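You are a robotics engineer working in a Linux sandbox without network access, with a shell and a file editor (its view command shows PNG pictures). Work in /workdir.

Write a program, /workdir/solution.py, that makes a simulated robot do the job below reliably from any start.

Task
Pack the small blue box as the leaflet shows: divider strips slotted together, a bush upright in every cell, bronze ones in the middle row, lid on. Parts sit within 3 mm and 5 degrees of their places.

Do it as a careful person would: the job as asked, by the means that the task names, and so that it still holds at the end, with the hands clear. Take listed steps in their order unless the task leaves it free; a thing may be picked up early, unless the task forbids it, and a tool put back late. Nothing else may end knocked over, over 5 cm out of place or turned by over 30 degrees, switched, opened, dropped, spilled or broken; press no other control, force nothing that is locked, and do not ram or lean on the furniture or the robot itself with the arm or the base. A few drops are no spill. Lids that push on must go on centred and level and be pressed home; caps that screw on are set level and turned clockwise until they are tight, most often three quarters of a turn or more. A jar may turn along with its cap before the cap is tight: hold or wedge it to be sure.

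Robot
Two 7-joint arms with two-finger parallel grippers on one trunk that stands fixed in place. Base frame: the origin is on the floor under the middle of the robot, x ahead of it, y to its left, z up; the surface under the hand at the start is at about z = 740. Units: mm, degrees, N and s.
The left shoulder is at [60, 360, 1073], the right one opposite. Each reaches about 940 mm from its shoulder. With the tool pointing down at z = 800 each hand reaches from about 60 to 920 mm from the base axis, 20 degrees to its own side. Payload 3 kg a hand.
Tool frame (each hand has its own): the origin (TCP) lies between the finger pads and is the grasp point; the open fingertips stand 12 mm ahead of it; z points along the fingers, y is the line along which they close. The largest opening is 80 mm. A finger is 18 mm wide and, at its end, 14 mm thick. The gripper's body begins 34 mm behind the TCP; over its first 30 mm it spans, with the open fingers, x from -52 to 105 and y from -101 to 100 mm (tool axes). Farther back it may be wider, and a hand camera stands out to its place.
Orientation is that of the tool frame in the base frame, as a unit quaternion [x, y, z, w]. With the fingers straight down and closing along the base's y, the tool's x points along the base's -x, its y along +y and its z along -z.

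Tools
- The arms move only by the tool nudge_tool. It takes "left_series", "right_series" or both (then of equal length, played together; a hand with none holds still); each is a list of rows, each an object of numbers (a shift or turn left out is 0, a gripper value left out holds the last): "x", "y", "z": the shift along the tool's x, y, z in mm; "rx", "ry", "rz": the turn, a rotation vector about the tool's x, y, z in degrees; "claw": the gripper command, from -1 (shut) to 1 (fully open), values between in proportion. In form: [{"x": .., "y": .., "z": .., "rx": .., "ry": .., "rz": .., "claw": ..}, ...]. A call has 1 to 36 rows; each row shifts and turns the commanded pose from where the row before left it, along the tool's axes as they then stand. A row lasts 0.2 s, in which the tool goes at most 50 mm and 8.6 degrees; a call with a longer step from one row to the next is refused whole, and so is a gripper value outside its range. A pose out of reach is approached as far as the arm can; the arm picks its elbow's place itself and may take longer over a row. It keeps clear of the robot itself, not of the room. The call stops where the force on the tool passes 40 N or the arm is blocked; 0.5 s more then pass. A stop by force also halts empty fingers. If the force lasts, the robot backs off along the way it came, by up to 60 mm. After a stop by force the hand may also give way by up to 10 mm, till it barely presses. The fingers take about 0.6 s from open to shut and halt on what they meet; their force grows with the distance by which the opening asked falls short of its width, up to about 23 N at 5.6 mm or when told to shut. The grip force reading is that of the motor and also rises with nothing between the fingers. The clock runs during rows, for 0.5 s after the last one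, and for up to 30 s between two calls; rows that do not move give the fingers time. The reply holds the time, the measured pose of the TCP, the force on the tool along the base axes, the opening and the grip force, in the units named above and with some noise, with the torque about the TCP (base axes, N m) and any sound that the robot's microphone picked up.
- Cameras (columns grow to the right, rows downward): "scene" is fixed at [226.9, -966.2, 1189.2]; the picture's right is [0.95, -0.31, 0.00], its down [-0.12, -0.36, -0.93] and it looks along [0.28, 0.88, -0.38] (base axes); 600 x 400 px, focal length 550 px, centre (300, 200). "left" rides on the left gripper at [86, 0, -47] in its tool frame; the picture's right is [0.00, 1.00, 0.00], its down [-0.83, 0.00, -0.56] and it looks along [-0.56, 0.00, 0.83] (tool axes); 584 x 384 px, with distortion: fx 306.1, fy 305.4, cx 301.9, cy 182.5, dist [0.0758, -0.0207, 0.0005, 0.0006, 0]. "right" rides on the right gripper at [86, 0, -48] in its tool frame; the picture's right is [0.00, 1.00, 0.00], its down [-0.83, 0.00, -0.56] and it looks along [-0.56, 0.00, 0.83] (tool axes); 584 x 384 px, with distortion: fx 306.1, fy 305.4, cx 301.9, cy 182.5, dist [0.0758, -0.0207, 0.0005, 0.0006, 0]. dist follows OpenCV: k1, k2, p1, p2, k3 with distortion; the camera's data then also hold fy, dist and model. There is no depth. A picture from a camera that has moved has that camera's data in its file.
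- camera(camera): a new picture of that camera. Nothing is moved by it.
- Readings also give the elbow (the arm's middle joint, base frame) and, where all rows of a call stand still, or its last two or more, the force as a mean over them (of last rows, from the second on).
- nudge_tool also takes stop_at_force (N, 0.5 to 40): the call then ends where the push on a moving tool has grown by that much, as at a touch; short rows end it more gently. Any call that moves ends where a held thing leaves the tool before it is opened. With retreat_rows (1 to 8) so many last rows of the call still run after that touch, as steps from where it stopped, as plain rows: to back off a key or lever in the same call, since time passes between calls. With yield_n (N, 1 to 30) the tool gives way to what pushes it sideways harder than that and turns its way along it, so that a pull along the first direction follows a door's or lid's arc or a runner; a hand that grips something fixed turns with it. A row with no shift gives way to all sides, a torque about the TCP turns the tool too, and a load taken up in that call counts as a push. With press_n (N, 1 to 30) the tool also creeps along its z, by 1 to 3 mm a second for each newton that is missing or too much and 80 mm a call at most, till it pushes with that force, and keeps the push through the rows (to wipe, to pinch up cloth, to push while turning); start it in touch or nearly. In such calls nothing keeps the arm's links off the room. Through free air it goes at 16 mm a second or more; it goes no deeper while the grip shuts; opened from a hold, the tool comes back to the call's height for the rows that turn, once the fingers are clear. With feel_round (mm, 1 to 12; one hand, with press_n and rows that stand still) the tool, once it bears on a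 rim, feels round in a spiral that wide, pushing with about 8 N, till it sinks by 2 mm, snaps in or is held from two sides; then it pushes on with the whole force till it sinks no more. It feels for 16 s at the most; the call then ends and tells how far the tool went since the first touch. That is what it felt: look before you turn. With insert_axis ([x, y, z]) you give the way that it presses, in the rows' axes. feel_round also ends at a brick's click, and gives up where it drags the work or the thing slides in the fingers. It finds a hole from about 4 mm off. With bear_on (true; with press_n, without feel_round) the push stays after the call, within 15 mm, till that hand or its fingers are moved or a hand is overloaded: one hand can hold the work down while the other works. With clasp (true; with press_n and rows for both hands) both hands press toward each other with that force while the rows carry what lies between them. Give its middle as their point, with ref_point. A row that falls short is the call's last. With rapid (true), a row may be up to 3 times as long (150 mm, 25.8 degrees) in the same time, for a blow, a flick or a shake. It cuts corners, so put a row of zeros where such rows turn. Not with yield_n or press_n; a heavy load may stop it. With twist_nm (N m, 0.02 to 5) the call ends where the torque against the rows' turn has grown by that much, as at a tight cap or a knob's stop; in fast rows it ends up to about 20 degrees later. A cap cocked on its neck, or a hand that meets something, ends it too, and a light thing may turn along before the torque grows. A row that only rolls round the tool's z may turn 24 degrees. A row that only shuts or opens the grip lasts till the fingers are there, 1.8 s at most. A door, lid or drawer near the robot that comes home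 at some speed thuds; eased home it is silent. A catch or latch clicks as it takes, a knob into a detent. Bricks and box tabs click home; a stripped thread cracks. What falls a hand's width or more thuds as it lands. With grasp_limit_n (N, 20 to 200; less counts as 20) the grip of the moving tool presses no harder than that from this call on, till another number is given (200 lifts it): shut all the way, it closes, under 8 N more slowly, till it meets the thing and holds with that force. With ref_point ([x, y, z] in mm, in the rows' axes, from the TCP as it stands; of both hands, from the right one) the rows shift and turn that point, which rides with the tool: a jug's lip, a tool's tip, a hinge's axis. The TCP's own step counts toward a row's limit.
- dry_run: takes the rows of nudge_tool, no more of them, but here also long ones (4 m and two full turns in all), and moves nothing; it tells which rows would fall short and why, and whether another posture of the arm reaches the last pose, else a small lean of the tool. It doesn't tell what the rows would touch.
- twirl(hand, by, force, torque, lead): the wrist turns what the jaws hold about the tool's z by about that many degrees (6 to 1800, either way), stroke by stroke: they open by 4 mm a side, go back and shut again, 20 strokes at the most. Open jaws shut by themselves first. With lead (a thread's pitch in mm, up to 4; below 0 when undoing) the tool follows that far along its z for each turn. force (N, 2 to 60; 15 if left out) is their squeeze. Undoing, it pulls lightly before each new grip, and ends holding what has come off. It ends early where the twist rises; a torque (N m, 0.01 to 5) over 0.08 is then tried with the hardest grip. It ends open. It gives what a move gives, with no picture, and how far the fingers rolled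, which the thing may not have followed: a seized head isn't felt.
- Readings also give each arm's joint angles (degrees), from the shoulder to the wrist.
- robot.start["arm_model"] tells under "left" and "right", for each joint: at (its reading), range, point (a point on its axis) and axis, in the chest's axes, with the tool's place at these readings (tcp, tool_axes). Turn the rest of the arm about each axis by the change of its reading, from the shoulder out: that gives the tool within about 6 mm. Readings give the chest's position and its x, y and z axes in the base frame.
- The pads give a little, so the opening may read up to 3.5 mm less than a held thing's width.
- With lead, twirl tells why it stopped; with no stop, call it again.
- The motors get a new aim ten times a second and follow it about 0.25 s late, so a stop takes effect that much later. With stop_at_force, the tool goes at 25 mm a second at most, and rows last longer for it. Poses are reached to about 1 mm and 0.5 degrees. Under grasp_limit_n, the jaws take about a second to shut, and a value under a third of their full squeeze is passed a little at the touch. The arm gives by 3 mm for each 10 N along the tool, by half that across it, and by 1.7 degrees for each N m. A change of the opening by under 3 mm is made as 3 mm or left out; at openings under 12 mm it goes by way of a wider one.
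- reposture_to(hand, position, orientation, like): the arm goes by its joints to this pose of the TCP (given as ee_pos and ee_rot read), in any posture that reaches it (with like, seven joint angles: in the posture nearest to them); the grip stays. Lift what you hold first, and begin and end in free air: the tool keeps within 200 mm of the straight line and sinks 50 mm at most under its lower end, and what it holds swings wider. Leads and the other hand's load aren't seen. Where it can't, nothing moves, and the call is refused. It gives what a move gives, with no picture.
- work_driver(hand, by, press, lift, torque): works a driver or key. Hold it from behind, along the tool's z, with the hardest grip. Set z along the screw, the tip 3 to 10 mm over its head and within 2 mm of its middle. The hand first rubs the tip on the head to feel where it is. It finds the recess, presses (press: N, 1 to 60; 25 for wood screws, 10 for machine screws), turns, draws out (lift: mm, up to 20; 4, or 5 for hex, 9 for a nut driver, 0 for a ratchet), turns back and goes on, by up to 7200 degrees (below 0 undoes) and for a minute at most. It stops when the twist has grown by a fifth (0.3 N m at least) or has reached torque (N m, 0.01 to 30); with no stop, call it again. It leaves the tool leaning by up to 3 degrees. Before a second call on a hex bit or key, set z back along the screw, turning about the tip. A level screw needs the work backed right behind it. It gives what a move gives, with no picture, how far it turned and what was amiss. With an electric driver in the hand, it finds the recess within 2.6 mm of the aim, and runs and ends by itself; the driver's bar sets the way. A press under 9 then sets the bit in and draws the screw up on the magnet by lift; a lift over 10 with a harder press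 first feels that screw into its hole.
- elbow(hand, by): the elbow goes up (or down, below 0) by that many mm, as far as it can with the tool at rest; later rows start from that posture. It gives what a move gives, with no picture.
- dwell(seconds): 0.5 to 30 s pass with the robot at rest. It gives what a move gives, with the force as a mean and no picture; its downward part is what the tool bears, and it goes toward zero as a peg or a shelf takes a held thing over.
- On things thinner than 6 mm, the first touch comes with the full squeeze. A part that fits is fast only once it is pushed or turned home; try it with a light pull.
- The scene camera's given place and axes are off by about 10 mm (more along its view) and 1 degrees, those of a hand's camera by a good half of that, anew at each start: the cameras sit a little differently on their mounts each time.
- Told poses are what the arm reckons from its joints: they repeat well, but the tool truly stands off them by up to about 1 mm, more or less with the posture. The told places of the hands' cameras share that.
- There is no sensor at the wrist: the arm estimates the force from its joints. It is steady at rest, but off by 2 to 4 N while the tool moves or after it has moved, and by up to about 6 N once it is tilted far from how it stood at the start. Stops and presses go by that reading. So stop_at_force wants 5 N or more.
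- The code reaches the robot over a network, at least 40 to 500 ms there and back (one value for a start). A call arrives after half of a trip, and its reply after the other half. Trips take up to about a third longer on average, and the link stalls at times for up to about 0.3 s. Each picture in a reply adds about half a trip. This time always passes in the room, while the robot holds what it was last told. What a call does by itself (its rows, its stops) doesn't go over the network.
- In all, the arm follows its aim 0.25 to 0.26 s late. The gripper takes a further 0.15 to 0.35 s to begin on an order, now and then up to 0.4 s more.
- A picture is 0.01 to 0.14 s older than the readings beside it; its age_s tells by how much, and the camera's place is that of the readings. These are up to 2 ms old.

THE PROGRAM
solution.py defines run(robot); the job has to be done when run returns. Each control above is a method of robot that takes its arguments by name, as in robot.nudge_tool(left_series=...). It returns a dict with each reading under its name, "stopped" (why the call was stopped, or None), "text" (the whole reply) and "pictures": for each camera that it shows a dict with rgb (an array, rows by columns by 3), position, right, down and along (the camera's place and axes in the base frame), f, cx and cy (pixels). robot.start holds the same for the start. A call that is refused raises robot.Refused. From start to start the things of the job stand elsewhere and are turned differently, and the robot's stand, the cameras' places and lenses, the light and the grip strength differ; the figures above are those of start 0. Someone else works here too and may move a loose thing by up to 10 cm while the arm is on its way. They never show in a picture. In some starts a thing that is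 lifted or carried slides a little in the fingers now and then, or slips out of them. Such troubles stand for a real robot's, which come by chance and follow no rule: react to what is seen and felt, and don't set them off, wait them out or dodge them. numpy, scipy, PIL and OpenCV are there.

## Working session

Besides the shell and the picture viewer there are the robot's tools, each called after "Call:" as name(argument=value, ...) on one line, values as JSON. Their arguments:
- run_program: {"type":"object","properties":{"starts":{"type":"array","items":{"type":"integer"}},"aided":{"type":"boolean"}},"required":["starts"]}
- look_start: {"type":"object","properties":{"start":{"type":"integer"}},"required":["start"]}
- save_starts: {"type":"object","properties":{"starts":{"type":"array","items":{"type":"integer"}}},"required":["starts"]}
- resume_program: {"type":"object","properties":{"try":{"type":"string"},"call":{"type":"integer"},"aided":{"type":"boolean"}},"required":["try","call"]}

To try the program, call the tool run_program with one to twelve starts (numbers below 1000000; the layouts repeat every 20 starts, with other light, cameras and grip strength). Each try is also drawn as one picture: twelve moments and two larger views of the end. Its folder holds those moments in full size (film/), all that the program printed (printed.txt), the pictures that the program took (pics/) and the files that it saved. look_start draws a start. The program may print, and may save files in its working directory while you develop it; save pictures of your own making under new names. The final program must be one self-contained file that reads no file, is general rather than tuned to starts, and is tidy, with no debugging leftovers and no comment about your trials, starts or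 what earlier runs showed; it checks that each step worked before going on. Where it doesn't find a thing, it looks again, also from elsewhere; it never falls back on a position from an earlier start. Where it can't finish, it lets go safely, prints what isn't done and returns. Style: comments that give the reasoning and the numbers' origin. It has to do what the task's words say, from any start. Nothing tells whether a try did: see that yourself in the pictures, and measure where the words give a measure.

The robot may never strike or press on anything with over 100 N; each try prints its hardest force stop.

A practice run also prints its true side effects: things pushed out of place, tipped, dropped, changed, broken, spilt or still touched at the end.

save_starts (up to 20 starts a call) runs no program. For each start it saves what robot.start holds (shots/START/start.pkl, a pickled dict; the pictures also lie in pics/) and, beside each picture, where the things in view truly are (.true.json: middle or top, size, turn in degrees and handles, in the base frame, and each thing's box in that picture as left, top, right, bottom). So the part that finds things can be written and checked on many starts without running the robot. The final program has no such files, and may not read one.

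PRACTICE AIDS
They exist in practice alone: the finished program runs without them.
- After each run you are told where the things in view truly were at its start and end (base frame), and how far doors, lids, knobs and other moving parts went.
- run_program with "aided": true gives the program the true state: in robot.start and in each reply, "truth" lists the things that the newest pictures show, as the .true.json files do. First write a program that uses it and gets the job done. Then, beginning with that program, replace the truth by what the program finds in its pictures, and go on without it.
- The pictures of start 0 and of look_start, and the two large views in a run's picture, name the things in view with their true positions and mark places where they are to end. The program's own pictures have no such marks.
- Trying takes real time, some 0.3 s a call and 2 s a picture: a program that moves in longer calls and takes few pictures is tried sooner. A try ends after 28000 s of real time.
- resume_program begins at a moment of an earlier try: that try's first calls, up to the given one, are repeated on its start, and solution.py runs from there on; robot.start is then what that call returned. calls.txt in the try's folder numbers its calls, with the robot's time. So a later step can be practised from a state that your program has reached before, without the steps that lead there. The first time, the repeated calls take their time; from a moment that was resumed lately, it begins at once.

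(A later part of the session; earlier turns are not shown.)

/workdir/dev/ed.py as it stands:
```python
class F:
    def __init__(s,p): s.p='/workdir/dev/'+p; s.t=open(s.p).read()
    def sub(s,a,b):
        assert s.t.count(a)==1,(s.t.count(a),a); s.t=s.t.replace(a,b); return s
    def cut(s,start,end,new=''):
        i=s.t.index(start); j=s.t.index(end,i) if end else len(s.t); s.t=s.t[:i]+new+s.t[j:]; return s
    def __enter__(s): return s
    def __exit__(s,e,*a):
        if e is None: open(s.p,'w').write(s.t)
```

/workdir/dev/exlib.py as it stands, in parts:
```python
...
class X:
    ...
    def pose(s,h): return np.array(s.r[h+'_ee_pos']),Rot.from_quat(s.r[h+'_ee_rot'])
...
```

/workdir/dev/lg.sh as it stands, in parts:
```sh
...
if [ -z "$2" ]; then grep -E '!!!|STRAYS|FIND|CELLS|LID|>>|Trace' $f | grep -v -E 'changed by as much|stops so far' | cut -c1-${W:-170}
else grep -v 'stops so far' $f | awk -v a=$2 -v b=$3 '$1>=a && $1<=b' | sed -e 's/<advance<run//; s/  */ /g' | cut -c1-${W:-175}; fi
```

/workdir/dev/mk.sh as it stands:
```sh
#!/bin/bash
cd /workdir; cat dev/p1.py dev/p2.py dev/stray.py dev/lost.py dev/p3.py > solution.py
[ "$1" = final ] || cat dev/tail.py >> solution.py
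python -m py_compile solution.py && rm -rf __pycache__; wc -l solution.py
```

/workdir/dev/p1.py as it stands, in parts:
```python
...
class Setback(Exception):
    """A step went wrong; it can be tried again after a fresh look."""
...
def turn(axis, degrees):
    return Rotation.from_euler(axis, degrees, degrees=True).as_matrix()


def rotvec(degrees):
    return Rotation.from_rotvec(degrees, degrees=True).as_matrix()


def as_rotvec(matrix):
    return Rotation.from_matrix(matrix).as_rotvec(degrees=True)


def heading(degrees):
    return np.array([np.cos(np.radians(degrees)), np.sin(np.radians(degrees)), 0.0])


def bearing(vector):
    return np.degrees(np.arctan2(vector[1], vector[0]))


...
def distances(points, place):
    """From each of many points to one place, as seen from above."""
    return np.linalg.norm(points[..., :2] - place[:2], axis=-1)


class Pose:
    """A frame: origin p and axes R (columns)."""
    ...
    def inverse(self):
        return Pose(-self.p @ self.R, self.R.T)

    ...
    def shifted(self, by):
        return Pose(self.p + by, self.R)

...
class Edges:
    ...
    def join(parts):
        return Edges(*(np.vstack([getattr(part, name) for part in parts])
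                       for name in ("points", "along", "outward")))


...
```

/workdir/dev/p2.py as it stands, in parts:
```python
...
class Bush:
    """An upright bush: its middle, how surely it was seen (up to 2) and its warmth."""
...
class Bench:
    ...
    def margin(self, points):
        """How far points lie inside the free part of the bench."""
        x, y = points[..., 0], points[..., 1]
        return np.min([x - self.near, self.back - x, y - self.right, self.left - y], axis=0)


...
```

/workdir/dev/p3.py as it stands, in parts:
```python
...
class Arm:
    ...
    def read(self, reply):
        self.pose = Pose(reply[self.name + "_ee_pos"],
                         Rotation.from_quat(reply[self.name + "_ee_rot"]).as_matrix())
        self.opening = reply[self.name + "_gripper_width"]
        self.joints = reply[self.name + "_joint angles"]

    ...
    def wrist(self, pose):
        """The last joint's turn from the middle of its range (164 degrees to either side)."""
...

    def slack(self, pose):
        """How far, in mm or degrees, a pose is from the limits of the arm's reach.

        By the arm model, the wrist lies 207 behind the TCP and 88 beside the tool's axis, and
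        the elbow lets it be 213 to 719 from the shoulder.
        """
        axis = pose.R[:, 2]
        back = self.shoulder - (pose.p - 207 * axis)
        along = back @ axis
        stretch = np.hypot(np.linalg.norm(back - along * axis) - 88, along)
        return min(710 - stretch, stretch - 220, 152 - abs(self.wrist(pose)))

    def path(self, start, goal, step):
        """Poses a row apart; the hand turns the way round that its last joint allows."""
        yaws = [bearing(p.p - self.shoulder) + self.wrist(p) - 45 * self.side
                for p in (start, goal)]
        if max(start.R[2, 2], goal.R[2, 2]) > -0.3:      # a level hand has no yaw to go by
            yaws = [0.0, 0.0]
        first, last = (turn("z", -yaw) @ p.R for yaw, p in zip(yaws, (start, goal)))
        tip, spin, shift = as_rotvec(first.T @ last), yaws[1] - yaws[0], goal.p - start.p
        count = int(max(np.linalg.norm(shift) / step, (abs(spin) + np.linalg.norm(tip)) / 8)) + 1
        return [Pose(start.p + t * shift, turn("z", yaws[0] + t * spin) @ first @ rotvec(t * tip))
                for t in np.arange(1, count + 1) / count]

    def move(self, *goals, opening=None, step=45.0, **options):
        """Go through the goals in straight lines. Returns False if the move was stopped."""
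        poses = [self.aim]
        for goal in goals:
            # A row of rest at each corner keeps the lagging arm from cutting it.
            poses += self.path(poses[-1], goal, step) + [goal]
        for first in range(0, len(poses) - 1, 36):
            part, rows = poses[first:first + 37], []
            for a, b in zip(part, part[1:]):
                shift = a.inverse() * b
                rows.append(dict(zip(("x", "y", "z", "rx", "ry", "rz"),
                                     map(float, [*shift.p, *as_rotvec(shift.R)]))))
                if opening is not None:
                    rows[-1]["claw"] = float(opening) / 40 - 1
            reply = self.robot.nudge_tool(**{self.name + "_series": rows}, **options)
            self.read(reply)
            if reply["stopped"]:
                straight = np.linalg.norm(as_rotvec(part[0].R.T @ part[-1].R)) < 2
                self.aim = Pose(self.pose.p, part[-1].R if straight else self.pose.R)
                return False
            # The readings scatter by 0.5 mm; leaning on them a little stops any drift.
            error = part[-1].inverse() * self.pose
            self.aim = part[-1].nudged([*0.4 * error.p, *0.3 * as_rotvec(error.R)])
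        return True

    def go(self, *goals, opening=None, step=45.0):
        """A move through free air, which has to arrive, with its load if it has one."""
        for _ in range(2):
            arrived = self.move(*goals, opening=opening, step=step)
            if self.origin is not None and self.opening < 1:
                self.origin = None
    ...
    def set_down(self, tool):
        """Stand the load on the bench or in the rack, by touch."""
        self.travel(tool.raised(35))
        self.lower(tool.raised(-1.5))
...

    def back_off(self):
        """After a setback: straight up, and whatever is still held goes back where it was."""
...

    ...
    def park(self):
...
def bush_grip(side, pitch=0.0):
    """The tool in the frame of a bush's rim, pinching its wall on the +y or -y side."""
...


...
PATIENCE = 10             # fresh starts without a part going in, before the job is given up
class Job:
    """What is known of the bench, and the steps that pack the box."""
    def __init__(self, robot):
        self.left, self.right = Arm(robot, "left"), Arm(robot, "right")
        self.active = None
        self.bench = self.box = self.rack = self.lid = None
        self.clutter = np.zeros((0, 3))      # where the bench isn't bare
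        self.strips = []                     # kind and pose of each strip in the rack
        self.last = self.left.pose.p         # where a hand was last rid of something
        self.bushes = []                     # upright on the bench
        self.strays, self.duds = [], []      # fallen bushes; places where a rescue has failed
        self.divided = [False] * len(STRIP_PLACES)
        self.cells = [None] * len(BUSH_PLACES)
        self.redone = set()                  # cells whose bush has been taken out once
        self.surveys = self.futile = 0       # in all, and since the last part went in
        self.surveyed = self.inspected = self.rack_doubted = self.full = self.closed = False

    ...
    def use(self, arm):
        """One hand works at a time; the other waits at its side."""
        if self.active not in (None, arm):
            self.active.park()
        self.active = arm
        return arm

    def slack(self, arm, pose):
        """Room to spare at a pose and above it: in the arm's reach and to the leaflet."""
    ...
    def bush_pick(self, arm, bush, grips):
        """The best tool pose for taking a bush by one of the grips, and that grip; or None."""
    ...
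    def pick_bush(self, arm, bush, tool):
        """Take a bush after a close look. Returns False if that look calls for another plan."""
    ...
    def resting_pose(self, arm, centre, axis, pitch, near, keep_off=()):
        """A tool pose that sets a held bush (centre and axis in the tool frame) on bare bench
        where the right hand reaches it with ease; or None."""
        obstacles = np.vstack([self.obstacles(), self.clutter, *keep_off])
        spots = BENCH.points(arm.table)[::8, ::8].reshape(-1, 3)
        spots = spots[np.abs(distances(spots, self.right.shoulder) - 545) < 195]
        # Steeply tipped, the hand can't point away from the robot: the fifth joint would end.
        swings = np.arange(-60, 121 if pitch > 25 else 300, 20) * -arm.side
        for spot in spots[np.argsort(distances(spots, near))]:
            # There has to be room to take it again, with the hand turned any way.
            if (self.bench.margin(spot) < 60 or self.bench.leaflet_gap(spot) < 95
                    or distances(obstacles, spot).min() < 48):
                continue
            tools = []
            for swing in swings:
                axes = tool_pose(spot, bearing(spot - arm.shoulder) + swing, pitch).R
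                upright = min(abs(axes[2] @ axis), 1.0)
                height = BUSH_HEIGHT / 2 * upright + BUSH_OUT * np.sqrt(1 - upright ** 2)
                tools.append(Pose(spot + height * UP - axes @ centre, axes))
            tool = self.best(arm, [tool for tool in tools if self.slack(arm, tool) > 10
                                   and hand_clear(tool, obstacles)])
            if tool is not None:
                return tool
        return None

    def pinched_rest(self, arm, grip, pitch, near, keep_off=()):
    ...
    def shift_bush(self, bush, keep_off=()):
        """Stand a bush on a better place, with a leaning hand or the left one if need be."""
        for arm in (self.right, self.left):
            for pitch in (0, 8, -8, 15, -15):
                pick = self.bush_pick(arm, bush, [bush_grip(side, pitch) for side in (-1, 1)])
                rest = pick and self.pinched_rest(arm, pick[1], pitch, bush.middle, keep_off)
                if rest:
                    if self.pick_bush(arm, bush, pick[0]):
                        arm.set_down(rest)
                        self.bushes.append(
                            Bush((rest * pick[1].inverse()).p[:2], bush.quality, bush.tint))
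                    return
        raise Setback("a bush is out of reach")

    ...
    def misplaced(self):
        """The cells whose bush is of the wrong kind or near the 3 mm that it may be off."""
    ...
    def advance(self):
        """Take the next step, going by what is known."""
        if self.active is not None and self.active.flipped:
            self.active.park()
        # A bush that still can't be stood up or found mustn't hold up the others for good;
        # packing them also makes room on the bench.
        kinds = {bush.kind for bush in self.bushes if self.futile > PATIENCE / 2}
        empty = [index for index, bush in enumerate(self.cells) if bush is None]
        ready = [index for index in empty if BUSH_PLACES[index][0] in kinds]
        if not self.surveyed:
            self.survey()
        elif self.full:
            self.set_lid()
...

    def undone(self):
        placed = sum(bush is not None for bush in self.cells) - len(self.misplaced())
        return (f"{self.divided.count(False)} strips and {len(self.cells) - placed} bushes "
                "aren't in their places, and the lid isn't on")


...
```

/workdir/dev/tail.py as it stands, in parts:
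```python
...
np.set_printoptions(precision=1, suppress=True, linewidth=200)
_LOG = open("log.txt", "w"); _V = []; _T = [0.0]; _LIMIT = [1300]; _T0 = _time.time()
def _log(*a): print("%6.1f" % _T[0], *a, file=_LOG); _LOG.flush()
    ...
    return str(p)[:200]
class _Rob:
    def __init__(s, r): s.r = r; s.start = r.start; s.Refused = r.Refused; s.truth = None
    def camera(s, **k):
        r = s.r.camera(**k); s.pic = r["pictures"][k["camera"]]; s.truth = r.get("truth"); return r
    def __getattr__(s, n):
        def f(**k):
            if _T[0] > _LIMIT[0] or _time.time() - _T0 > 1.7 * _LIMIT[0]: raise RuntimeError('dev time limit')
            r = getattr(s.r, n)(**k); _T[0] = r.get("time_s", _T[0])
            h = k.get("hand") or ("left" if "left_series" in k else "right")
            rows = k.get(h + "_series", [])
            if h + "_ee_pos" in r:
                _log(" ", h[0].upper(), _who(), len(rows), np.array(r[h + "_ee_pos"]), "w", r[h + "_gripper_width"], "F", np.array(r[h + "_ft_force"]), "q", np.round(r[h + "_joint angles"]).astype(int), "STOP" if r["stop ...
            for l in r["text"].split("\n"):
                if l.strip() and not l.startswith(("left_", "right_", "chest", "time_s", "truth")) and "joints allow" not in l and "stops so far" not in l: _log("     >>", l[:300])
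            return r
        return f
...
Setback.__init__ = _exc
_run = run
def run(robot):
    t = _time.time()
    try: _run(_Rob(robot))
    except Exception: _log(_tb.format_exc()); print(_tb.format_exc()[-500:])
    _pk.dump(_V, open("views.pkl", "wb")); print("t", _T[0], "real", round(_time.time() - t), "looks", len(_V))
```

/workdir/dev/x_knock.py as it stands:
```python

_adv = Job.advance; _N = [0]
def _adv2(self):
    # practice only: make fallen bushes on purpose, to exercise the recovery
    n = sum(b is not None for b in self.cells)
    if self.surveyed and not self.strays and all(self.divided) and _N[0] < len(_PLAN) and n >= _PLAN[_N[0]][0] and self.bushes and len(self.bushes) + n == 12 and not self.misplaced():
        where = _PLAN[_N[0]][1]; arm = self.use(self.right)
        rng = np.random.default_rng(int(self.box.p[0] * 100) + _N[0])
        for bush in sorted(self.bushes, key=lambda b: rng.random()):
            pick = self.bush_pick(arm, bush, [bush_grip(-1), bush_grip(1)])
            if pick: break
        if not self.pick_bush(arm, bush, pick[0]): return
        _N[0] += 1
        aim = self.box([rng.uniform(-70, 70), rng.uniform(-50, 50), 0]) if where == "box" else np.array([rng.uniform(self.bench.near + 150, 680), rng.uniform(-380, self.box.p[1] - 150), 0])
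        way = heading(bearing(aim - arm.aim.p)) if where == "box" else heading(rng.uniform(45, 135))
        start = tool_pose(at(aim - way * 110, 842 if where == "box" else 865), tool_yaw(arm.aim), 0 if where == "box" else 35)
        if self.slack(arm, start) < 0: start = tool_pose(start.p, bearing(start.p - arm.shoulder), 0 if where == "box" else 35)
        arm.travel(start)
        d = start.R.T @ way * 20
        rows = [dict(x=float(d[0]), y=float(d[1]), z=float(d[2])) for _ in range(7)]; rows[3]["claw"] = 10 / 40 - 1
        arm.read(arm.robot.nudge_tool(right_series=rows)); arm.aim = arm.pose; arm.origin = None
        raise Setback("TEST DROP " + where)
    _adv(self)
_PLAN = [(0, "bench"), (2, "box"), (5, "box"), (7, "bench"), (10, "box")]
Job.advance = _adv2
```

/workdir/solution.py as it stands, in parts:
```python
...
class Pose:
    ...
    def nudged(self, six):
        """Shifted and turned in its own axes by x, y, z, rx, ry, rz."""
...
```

View /workdir/runs/021_start75/film.png

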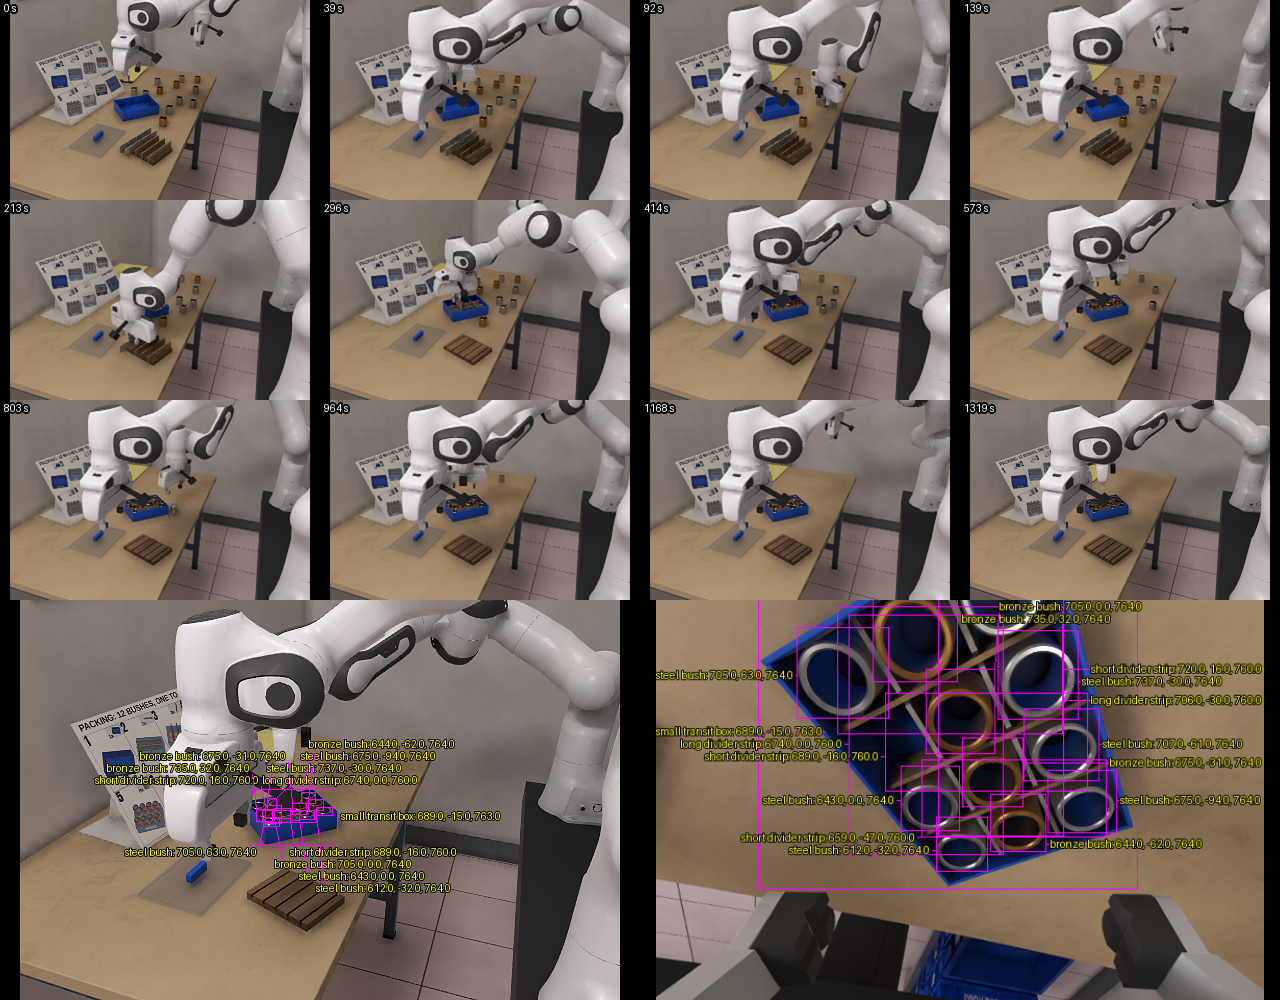

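```bash
cd /workdir; ls runs | sed 's/_start.*//' | uniq -c | tr '\n' ' '; cat > /tmp/t.py <<'EOF'
import glob,re,pickle
for f in sorted(glob.glob('runs/*/log.txt')):
    L=open(f).read().split('\n')
    if any('TEST' in l for l in L) or f[5:8] in ('017','018','019','020'): continue
    for i,l in enumerate(L):
        if 'Setback a part slipped' in l:
            pos=re.search(r'\[([^\]]*)\]',L[i-2]).group(1); who=L[i-2].split()[2]
            nxt=[x for x in L[i+1:]]
            st=next((k for k,x in enumerate(nxt) if 'STOCK' in x),None)
            o='?'
            if st is not None:
                s=[x for x in nxt[st+1:st+3] if 'STRAYS' in x]
                o=' | '.join(x.split('STRAYS')[1][:36] for x in s) or 'upright'
            print(f[5:-8],l.split()[0],who[:26],pos,'->',o)
EOF
python /tmp/t.py
```

```text
      1 002       1 003       6 004       3 005       3 006       6 007       8 008       1 009       8 010       1 011       1 012       6 013       1 014       6 015       2 016      10 017       8 018       8 019       8 020      12 021 015_start34 175.0 travel<set_strip<advance 607.3 -48.3 852.7 -> upright
015_start36 391.8 travel<set_strip<advance 623.1  69.7 852.7 -> upright
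021_start66 502.4 travel<set_bush<advance  625.4 -131.7  845.8 ->  174 [(1.57, 561, -142, 757, 88)] |  63 []
021_start66 721.0 travel<set_bush<advance  746.4 -213.9  845.  -> upright
021_start66 915.1 lift<pick_bush<set_bush  524.9 -390.3  804.4 -> upright
021_start66 1057.7 travel<set_bush<advance  722.7 -401.7  845.2 -> upright
021_start68 445.7 lift<pick_bush<set_bush  372.5 -210.3  803.5 -> upright
021_start68 564.9 travel<set_bush<advance 499.2 -40.1 845.8 -> upright
021_start68 673.0 travel<set_bush<advance  549.8 -493.2  844.9 -> upright
021_start69 395.7 lift<pick_bush<set_bush  755.6 -596.8  802.8 -> upright
021_start69 471.5 travel<set_bush<advance  739.7 -153.2  849.3 -> upright
021_start72 230.7 travel<set_bush<advance 634.8 -78.6 844.7 -> upright
021_start74 1010.9 travel<set_down<back_off 797.4  22.1 809.8 -> upright
021_start75 529.1 lift<pick_bush<set_bush  486.8 -133.9  803.2 -> upright
021_start75 654.8 travel<set_bush<advance  602.7 -105.6  845.5 -> upright
021_start75 723.1 travel<set_bush<advance 597.4 -98.  845.2 ->  188 [(1.55, 563, -68, 758, 90), (1. |  63 []
021_start75 828.5 travel<set_down<rescue 517.7  -8.1 809.3 ->  190 [] |  63 []
021_start77 371.9 lift<pick_bush<set_bush 435.6 -62.1 803.7 -> upright
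```

```bash
cd /workdir; cat runs/*/log.txt | grep '>>' | sed -e 's/^ *[0-9.]* *>> //; s/[0-9.]\+/N/g; s/left\|right/H/g' | cut -c1-170 | sort | uniq -c | sort -rn | head -30; grep -v 'stops so far' runs/021_start74/log.txt | awk '$1>=385 && $1<=449' | sed -e 's/<advance<run//; s/  */ /g' | cut -c1-170
```

```text
    605 stops so far: N, the hardest at N N
    211 stopped in row N (H hand): the force on the tool changed by as much as was asked; the commanded pose now lies on the row's line, as far along as the tool got
     45 stopped in row N (H hand): the held thing H the tool; the commanded pose is now the measured one
     15 H hand out of reach, approached as far as the arm can: row N (row N: the arm is stretched; short by N mm and N degrees)
     14 H hand out of reach, approached as far as the arm can: row N (row N: joint N at its end (N is at the shoulder); short by N mm and N degrees)
     10 stopped in row N (H hand): the force on the tool passed its limit at N N (the readings are from after the stop); the commanded pose is now the measured one
      8 H hand out of reach, approached as far as the arm can: row N (row N: joint N, N at its end (N is at the shoulder); short by N mm and N degrees)
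      7 H hand out of reach, approached as far as the arm can: row N
      5 heard: thud
      1 heard: thud, thud
 385.2 R lower<set_bush<advance 17 [630.3 -3.2 789.6] w 6.2 F [-0.9 -0.4 -0.9] q [ -1 53 39 94 -43 48 62] 
 386.6 R grip<let_go<set_bush 1 [630.3 -2.9 790. ] w 14.3 F [-0.9 -1.2 0. ] q [ -1 53 39 94 -42 48 62] 
 388.7 R lift<let_go<set_bush 6 [630. -3.1 859.6] w 14.3 F [-0.2 -0.8 0.4] q [ -5 47 44 96 -39 53 60] 
 388.7 LOOK 68 right set_bush
 388.7 fit_box P[580.5 -30.3 740.1] r[39.1 0. 0. ] x [580.5 -30.3 740.1 39.1] share 1.00 n 125
 392.2 R travel<pick_bush<set_bush 9 [ 761.9 -334.9 853.2] w 14.3 F [-1.5 0.1 0.1] q [-27 49 37 88 -34 54 51] 
 392.2 LOOK 69 right pick_bush<set_bush<advance
 394.4 R take<pick_bush<set_bush 3 [ 761.9 -334.2 800. ] w 14.3 F [-0.5 -0.4 1.1] q [-25 54 34 87 -36 50 51] 
 397.2 R lower<take<pick_bush 10 [ 762. -334.2 772.8] w 14.3 F [-1.1 0.2 1.3] q [-24 57 32 86 -37 48 52] 
 398.7 R grip<take<pick_bush 1 [ 762. -334.2 773. ] w 6.2 F [-1.6 0.1 1.8] q [-24 57 32 86 -37 48 52] 
 400.4 R lift<pick_bush<set_bush 4 [ 761.8 -334.6 802.8] w 6.2 F [-0.9 -0.5 -0.6] q [-25 54 33 87 -35 50 51] 
 404.3 R travel<set_bush<advance 15 [565.1 -29.8 846.9] w 6.2 F [ 0.3 -0.5 -0.9] q [-11 39 46 113 -40 45 65] 
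 404.3 LOOK 70 right set_bush
 404.3 fit_box P[580.4 -30.2 740. ] r[39. 0. 0.] x [580.4 -30.2 740. 39. ] share 0.77 n 180
 406.1 R set_bush 2 [564.2 -29.7 834.1] w 6.2 F [-0.6 -0.5 0.5] q [-10 40 45 113 -41 44 66] 
 410.4 R lower<set_bush<advance 17 [564.7 -30. 790. ] w 6.2 F [-0.8 -0.2 -0.6] q [ -6 45 40 112 -45 40 67] 
 411.8 R grip<let_go<set_bush 1 [564.8 -30. 790.1] w 14.3 F [-1. -0.2 0.9] q [ -6 45 40 112 -45 40 67] 
 413.9 R lift<let_go<set_bush 6 [564.9 -30.2 860. ] w 14.3 F [ 0. -0.5 0.5] q [-12 38 47 114 -39 46 64] 
 413.9 LOOK 71 right set_bush
 413.9 fit_box P[580.2 -30.2 740.1] r[39. 0. 0.] x [580.2 -30.2 740.1 39. ] share 0.78 n 190
 420.8 R travel<pick_bush<shift_bush 27 [794.6 4.4 852.3] w 14.3 F [-0.7 -1.1 0.9] q [ 0 74 55 57 -68 62 -129] 
 420.8 LOOK 72 right pick_bush<shift_bush<set_bush
 423.0 R take<pick_bush<shift_bush 3 [795.7 4.6 799.6] w 14.3 F [-0.6 0. 1.3] q [ 2 79 52 53 -69 58 -129] 
 425.9 R lower<take<pick_bush 10 [795.5 4. 773.8] w 14.2 F [-0.5 0.2 3.4] q [ 4 82 51 51 -69 57 -129] 
 427.4 R grip<take<pick_bush 1 [795.3 3.9 773.6] w 8.2 F [-0.9 -0.4 4.4] q [ 4 82 51 51 -69 57 -129] 
 429.0 R lift<pick_bush<shift_bush 4 [794.9 4.3 803.2] w 8.2 F [ 0.8 -0.2 -1.5] q [ 2 78 52 54 -68 58 -129] 
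 433.1 R travel<set_down<shift_bush 35 [768. -29.7 845.1] w 8.2 F [-2. 0.7 -1.9] q [ 18 80 42 26 -55 89 -54] 
 433.1 >> right hand out of reach, approached as far as the arm can: row 15 (row 15: the arm is stretched; short by 1.0 mm and 4.0 degrees)
 434.2 R travel<set_down<shift_bush 6 [767.8 -30. 844.9] w 8.2 F [-1.4 0. -0.8] q [ 19 81 40 24 -52 89 -54] 
 434.2 >> right hand out of reach, approached as far as the arm can: row 1 (row 1: the arm is stretched; short by 5.0 mm and 7.0 degrees)
 434.2 !!! Setback the right arm fell short
 435.7 R back_off<run<run 3 [767.3 -29.5 867.2] w 8.2 F [-1.5 -0.2 -0.9] q [ 18 76 37 30 -49 89 -53] 
 441.4 R travel<set_down<back_off 24 [741. 29. 821.7] w 8.2 F [-1.3 -0.4 -0.6] q [ -8 74 57 71 -58 52 -191] 
 443.0 R travel<set_down<back_off 4 [763. 37.2 816.3] w 8.2 F [-1.1 -0.8 -0.7] q [ -1 74 52 64 -58 51 -173] 
 443.0 !!! Setback the right arm fell short
 444.7 R back_off<run<run 4 [763.5 36.5 849.4] w 8.2 F [-0.2 0.1 -0.2] q [ -2 71 53 65 -57 53 -173] 
 447.0 R travel<set_down<back_off 7 [790.1 25.4 810.8] w 8.2 F [ 0. 0. -1.1] q [ 4 76 48 55 -60 53 -152] 
 448.2 R travel<set_down<back_off 2 [794.5 18. 810.5] w 8.2 F [-0.9 0.1 -0.2] q [ 4 76 47 54 -59 54 -146] 
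 448.2 !!! Setback the right arm fell short
```

```bash
cd /workdir; cat > /tmp/e1.py <<'EOF'
exec(open('/workdir/dev/ed.py').read())
with F('p3.py') as f:
    f.cut('''    def slack(self, pose):
        """How far, in mm''','''    def path(self''','''    def stretch(self, pose):
        """From the shoulder to the wrist, which by the arm model lies 207 behind the TCP and 88
        beside the tool's axis. The elbow lets it be 213 to 719."""
        axis = pose.R[:, 2]
        back = self.shoulder - (pose.p - 207 * axis)
        along = back @ axis
        return np.hypot(np.linalg.norm(back - along * axis) - 88, along)

    def slack(self, pose):
        """How far, in mm or degrees, a pose is from the limits of the arm's reach."""
        stretch = self.stretch(pose)
        return min(710 - stretch, stretch - 220, 152 - abs(self.wrist(pose)))

''')
    f.sub('''        return [Pose(start.p + t * shift, turn("z", yaws[0] + t * spin) @ first @ rotvec(t * tip))
                for t in np.arange(1, count + 1) / count]
''','''        poses = [Pose(start.p + t * shift, turn("z", yaws[0] + t * spin) @ first @ rotvec(t * tip))
                 for t in np.arange(1, count + 1) / count]
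        # A leaning hand swings its wrist outward as it turns; the way bends inward by as much.
        return [pose.shifted(min(712 - self.stretch(pose), 0)
                             * heading(bearing(pose.p - self.shoulder))) for pose in poses]
''')
    f.sub('''            if reply["stopped"]:
                straight = np.linalg.norm(as_rotvec(part[0].R.T @ part[-1].R)) < 2
''','''            if reply["stopped"] or "out of reach" in reply["text"]:
                straight = np.linalg.norm(as_rotvec(self.pose.R.T @ part[-1].R)) < 2
''')
    f.sub('''            self.active.park()
        self.active = arm
''','''            self.active.park()
        if arm.flipped:
            arm.park()
        self.active = arm
''')
    f.sub('''        if self.active is not None and self.active.flipped:
            self.active.park()
''','')
    f.cut('''        for arm in (self.right, self.left):
            for pitch in (0, 8, -8, 15, -15):
''','''        raise Setback("a bush is out of reach")''','''        arms = (self.right, self.left) if self.futile % 4 < 2 else (self.left, self.right)
        for pitch in (0, 8, -8, 15, -15):
            for arm in arms:
                pick = self.bush_pick(arm, bush, [bush_grip(side, pitch) for side in (-1, 1)])
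                rest = pick and self.pinched_rest(arm, pick[1], pitch, bush.middle, keep_off)
                if rest:
                    if self.pick_bush(arm, bush, pick[0]):
                        arm.set_down(rest)
                        self.bushes.append(
                            Bush((rest * pick[1].inverse()).p[:2], bush.quality, bush.tint))
                    return
''')
    f.sub('''        for spot in spots[np.argsort(distances(spots, near))]:
            # There has to be''','''        # A bush that falls on its side rolls some 70 mm, so the bench's edges are shunned.
        risk = np.maximum(140 - self.bench.margin(spots), 0)
        for spot in spots[np.argsort(distances(spots, near) + 3 * risk)]:
            # There has to be''')
EOF
python /tmp/e1.py; grep -h 'out of reach' runs/*/log.txt | sed -e 's/^ *[0-9.]* *>> //' | cut -c1-150 | sort | uniq | head -50; grep -B1 -h 'as far as the arm can: row [0-9]*$' runs/*/log.txt | cut -c1-200
```

```text
 568.9 !!! Setback a bush is out of reach
 610.4 !!! Setback a bush is out of reach
 658.6 !!! Setback a bush is out of reach
 723.7 !!! Setback a fallen strip is out of reach
left hand out of reach, approached as far as the arm can: row 1 (row 1: joint 1 at its end (1 is at the shoulder); short by 10.0 mm and 0.0 degrees)
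left hand out of reach, approached as far as the arm can: row 1 (row 1: joint 1 at its end (1 is at the shoulder); short by 10.0 mm and 1.0 degrees)
left hand out of reach, approached as far as the arm can: row 1 (row 1: joint 1 at its end (1 is at the shoulder); short by 11.0 mm and 3.0 degrees)
left hand out of reach, approached as far as the arm can: row 1 (row 1: joint 1 at its end (1 is at the shoulder); short by 14.0 mm and 0.0 degrees)
left hand out of reach, approached as far as the arm can: row 1 (row 1: joint 1 at its end (1 is at the shoulder); short by 5.0 mm and 3.0 degrees)
left hand out of reach, approached as far as the arm can: row 11 (row 11: joint 1 at its end (1 is at the shoulder); short by 5.0 mm and 1.0 degrees)
left hand out of reach, approached as far as the arm can: row 12 (row 12: joint 1 at its end (1 is at the shoulder); short by 6.0 mm and 5.0 degrees)
left hand out of reach, approached as far as the arm can: row 13 (row 13: joint 1 at its end (1 is at the shoulder); short by 3.0 mm and 2.0 degrees)
left hand out of reach, approached as far as the arm can: row 24 (row 24: joint 1 at its end (1 is at the shoulder); short by 8.0 mm and 3.0 degrees)
left hand out of reach, approached as far as the arm can: row 3 (row 3: joint 1 at its end (1 is at the shoulder); short by 27.0 mm and 2.0 degrees)
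left hand out of reach, approached as far as the arm can: row 3 (row 3: joint 1 at its end (1 is at the shoulder); short by 28.0 mm and 2.0 degrees)
left hand out of reach, approached as far as the arm can: row 3 (row 3: joint 1 at its end (1 is at the shoulder); short by 4.0 mm and 0.0 degrees)
left hand out of reach, approached as far as the arm can: row 8 (row 8: joint 1 at its end (1 is at the shoulder); short by 35.0 mm and 0.0 degrees)
right hand out of reach, approached as far as the arm can: row 1
right hand out of reach, approached as far as the arm can: row 1 (row 1: joint 5, 7 at its end (1 is at the shoulder); short by 4.0 mm and 1.0 degrees
right hand out of reach, approached as far as the arm can: row 1 (row 1: the arm is stretched; short by 4.0 mm and 6.0 degrees)
right hand out of reach, approached as far as the arm can: row 1 (row 1: the arm is stretched; short by 5.0 mm and 6.0 degrees)
right hand out of reach, approached as far as the arm can: row 1 (row 1: the arm is stretched; short by 5.0 mm and 7.0 degrees)
right hand out of reach, approached as far as the arm can: row 1 (row 1: the arm is stretched; short by 6.0 mm and 7.0 degrees)
right hand out of reach, approached as far as the arm can: row 12 (row 12: the arm is stretched; short by 3.0 mm and 7.0 degrees)
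right hand out of reach, approached as far as the arm can: row 14 (row 14: joint 5, 6 at its end (1 is at the shoulder); short by 10.0 mm and 4.0 degr
right hand out of reach, approached as far as the arm can: row 14 (row 14: the arm is stretched; short by 2.0 mm and 7.0 degrees)
right hand out of reach, approached as far as the arm can: row 14 (row 14: the arm is stretched; short by 2.0 mm and 8.0 degrees)
right hand out of reach, approached as far as the arm can: row 15 (row 15: joint 5, 6 at its end (1 is at the shoulder); short by 19.0 mm and 7.0 degr
right hand out of reach, approached as far as the arm can: row 15 (row 15: the arm is stretched; short by 1.0 mm and 4.0 degrees)
right hand out of reach, approached as far as the arm can: row 16 (row 16: the arm is stretched; short by 2.0 mm and 7.0 degrees)
right hand out of reach, approached as far as the arm can: row 16 (row 16: the arm is stretched; short by 2.0 mm and 8.0 degrees)
right hand out of reach, approached as far as the arm can: row 23 (row 23: joint 7 at its end (1 is at the shoulder); short by 14.0 mm and 0.0 degrees
right hand out of reach, approached as far as the arm can: row 7 (row 7: the arm is stretched; short by 5.0 mm and 0.0 degrees)
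right hand out of reach, approached as far as the arm can: row 8 (row 8: joint 5, 6 at its end (1 is at the shoulder); short by 1.0 mm and 3.0 degrees
right hand out of reach, approached as far as the arm can: row 8 (row 8: joint 5, 6 at its end (1 is at the shoulder); short by 1.0 mm and 4.0 degrees
 598.3   R _exp<run<run 0 [ 599.9 -100.   900.1] w 80.0 F [ 1.3  0.7 -0.1] q [-138  -22  163  116   10   43   19] 
 598.3      >> right hand out of reach, approached as far as the arm can: row 1
--
 432.1   R _exp<run<run 0 [599.9 -99.8 900.5] w 80.0 F [-2.2  1.4 -1.5] q [ -8  26  36 116 -22  44  40] 
 432.1      >> right hand out of reach, approached as far as the arm can: row 1
--
 454.6   R _exp<run<run 0 [600.3 -99.9 900.3] w 79.8 F [ 0.7 -0.6 -1.3] q [-133  -23  158  116   12   43   17] 
 454.6      >> right hand out of reach, approached as far as the arm can: row 1
--
 376.8   R _exp<run<run 0 [600.3 -99.8 900.4] w 80.0 F [ 0.8 -1.5  1.6] q [ 19  22   7 116  -4  43  28] 
 376.8      >> right hand out of reach, approached as far as the arm can: row 1
--
 547.4   R _exp<run<run 0 [ 600.4 -100.3  900.6] w 80.0 F [0.8 0.3 0.8] q [-128  -24  153  116   16   44   15] 
 547.4      >> right hand out of reach, approached as far as the arm can: row 1
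--
 593.3   R _exp<run<run 0 [599.6 -99.8 900.4] w 80.0 F [-2.  -1.4  1.8] q [ 15  22  11 116  -6  42  30] 
 593.3      >> right hand out of reach, approached as far as the arm can: row 1
--
 433.2   R _exp<run<run 0 [ 600.5 -100.5  900.4] w 80.1 F [-0.7  1.4 -0.2] q [ 52  24 -28 116  16  43  15] 
 433.2      >> right hand out of reach, approached as far as the arm can: row 1
```

```bash
cd /workdir; cat > /tmp/e1.py <<'EOF'
exec(open('/workdir/dev/ed.py').read())
with F('p3.py') as f:
    f.cut('''            if reply["stopped"] or "out of reach" in reply["text"]:
''','''        return True

    def go(''','''            error = part[-1].inverse() * self.pose
            turned = np.linalg.norm(as_rotvec(error.R)) < 2
            short = "out of reach" in reply["text"] and (np.linalg.norm(error.p) > 4 or not turned)
            if reply["stopped"] or short:
                self.aim = Pose(self.pose.p, part[-1].R if turned else self.pose.R)
                return False
            # The readings scatter by 0.5 mm; leaning on them a little stops any drift.
            self.aim = part[-1].nudged([*0.4 * error.p, *0.3 * as_rotvec(error.R)])
''')
    f.sub("        self.active = None\n","        self.active = self.left\n")
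    f.sub("        if self.active not in (None, arm):","        if self.active is not arm:")
    f.cut('''    def undone(self):''',None,'''    def recover(self):
        """After a setback the hand withdraws, and nothing is taken for granted."""
        self.active.back_off()
        self.last, self.surveyed = self.active.pose.p, False
        self.active.park()

    def report(self):
        if self.closed:
            return "The box is packed."
        placed = sum(bush is not None for bush in self.cells) - len(self.misplaced())
        return (f"Not finished: {self.divided.count(False)} strips and {len(self.cells) - placed} "
                "bushes aren't in their places, and the lid isn't on.")


def run(robot):
    job, shaken = Job(robot), False
    # The job has some 25 steps; the rest is for putting things right, the last few for leaving.
    for steps_left in range(120, 0, -1):
        try:
            if shaken:
                job.recover()
                shaken = False
            if job.closed or job.futile > PATIENCE or steps_left < 5:
                job.active.park()
                break
            job.advance()
        except Exception as setback:      # also a refused call, or pictures that make no sense
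            print("Setback:", setback)
            shaken = True
    print(job.report())
''')
with F('tail.py') as f:
    f.sub("raise RuntimeError('dev time limit')","raise _Over('dev time limit')")
    f.sub("class _Rob:","class _Over(BaseException): pass\nclass _Rob:")
    f.sub("    except Exception: _log(","    except BaseException: _log(")
    f.sub("_run = run\n","""_adv0 = Job.advance
def _adv1(s):
    try: _adv0(s)
    except Setback: raise
    except Exception: _log("!!! Trace", _tb.format_exc()); raise
Job.advance = _adv1
_run = run
""")
    f.sub("_LIMIT = [1300]","_LIMIT = [1800]")
with F('x_knock.py') as f:
    f.sub('''_PLAN = [(0, "bench"), (2, "box"), (5, "box"), (7, "bench"), (10, "box")]''','''_PLAN = [(1, "bench"), (3, "box"), (8, "box")]''')
    f.sub("_adv = Job.advance","_advk = Job.advance"); f.sub("    _adv(self)","    _advk(self)")
EOF
python /tmp/e1.py; dev/mk.sh; cat dev/x_knock.py >> solution.py
```

```text
2318 solution.py
```

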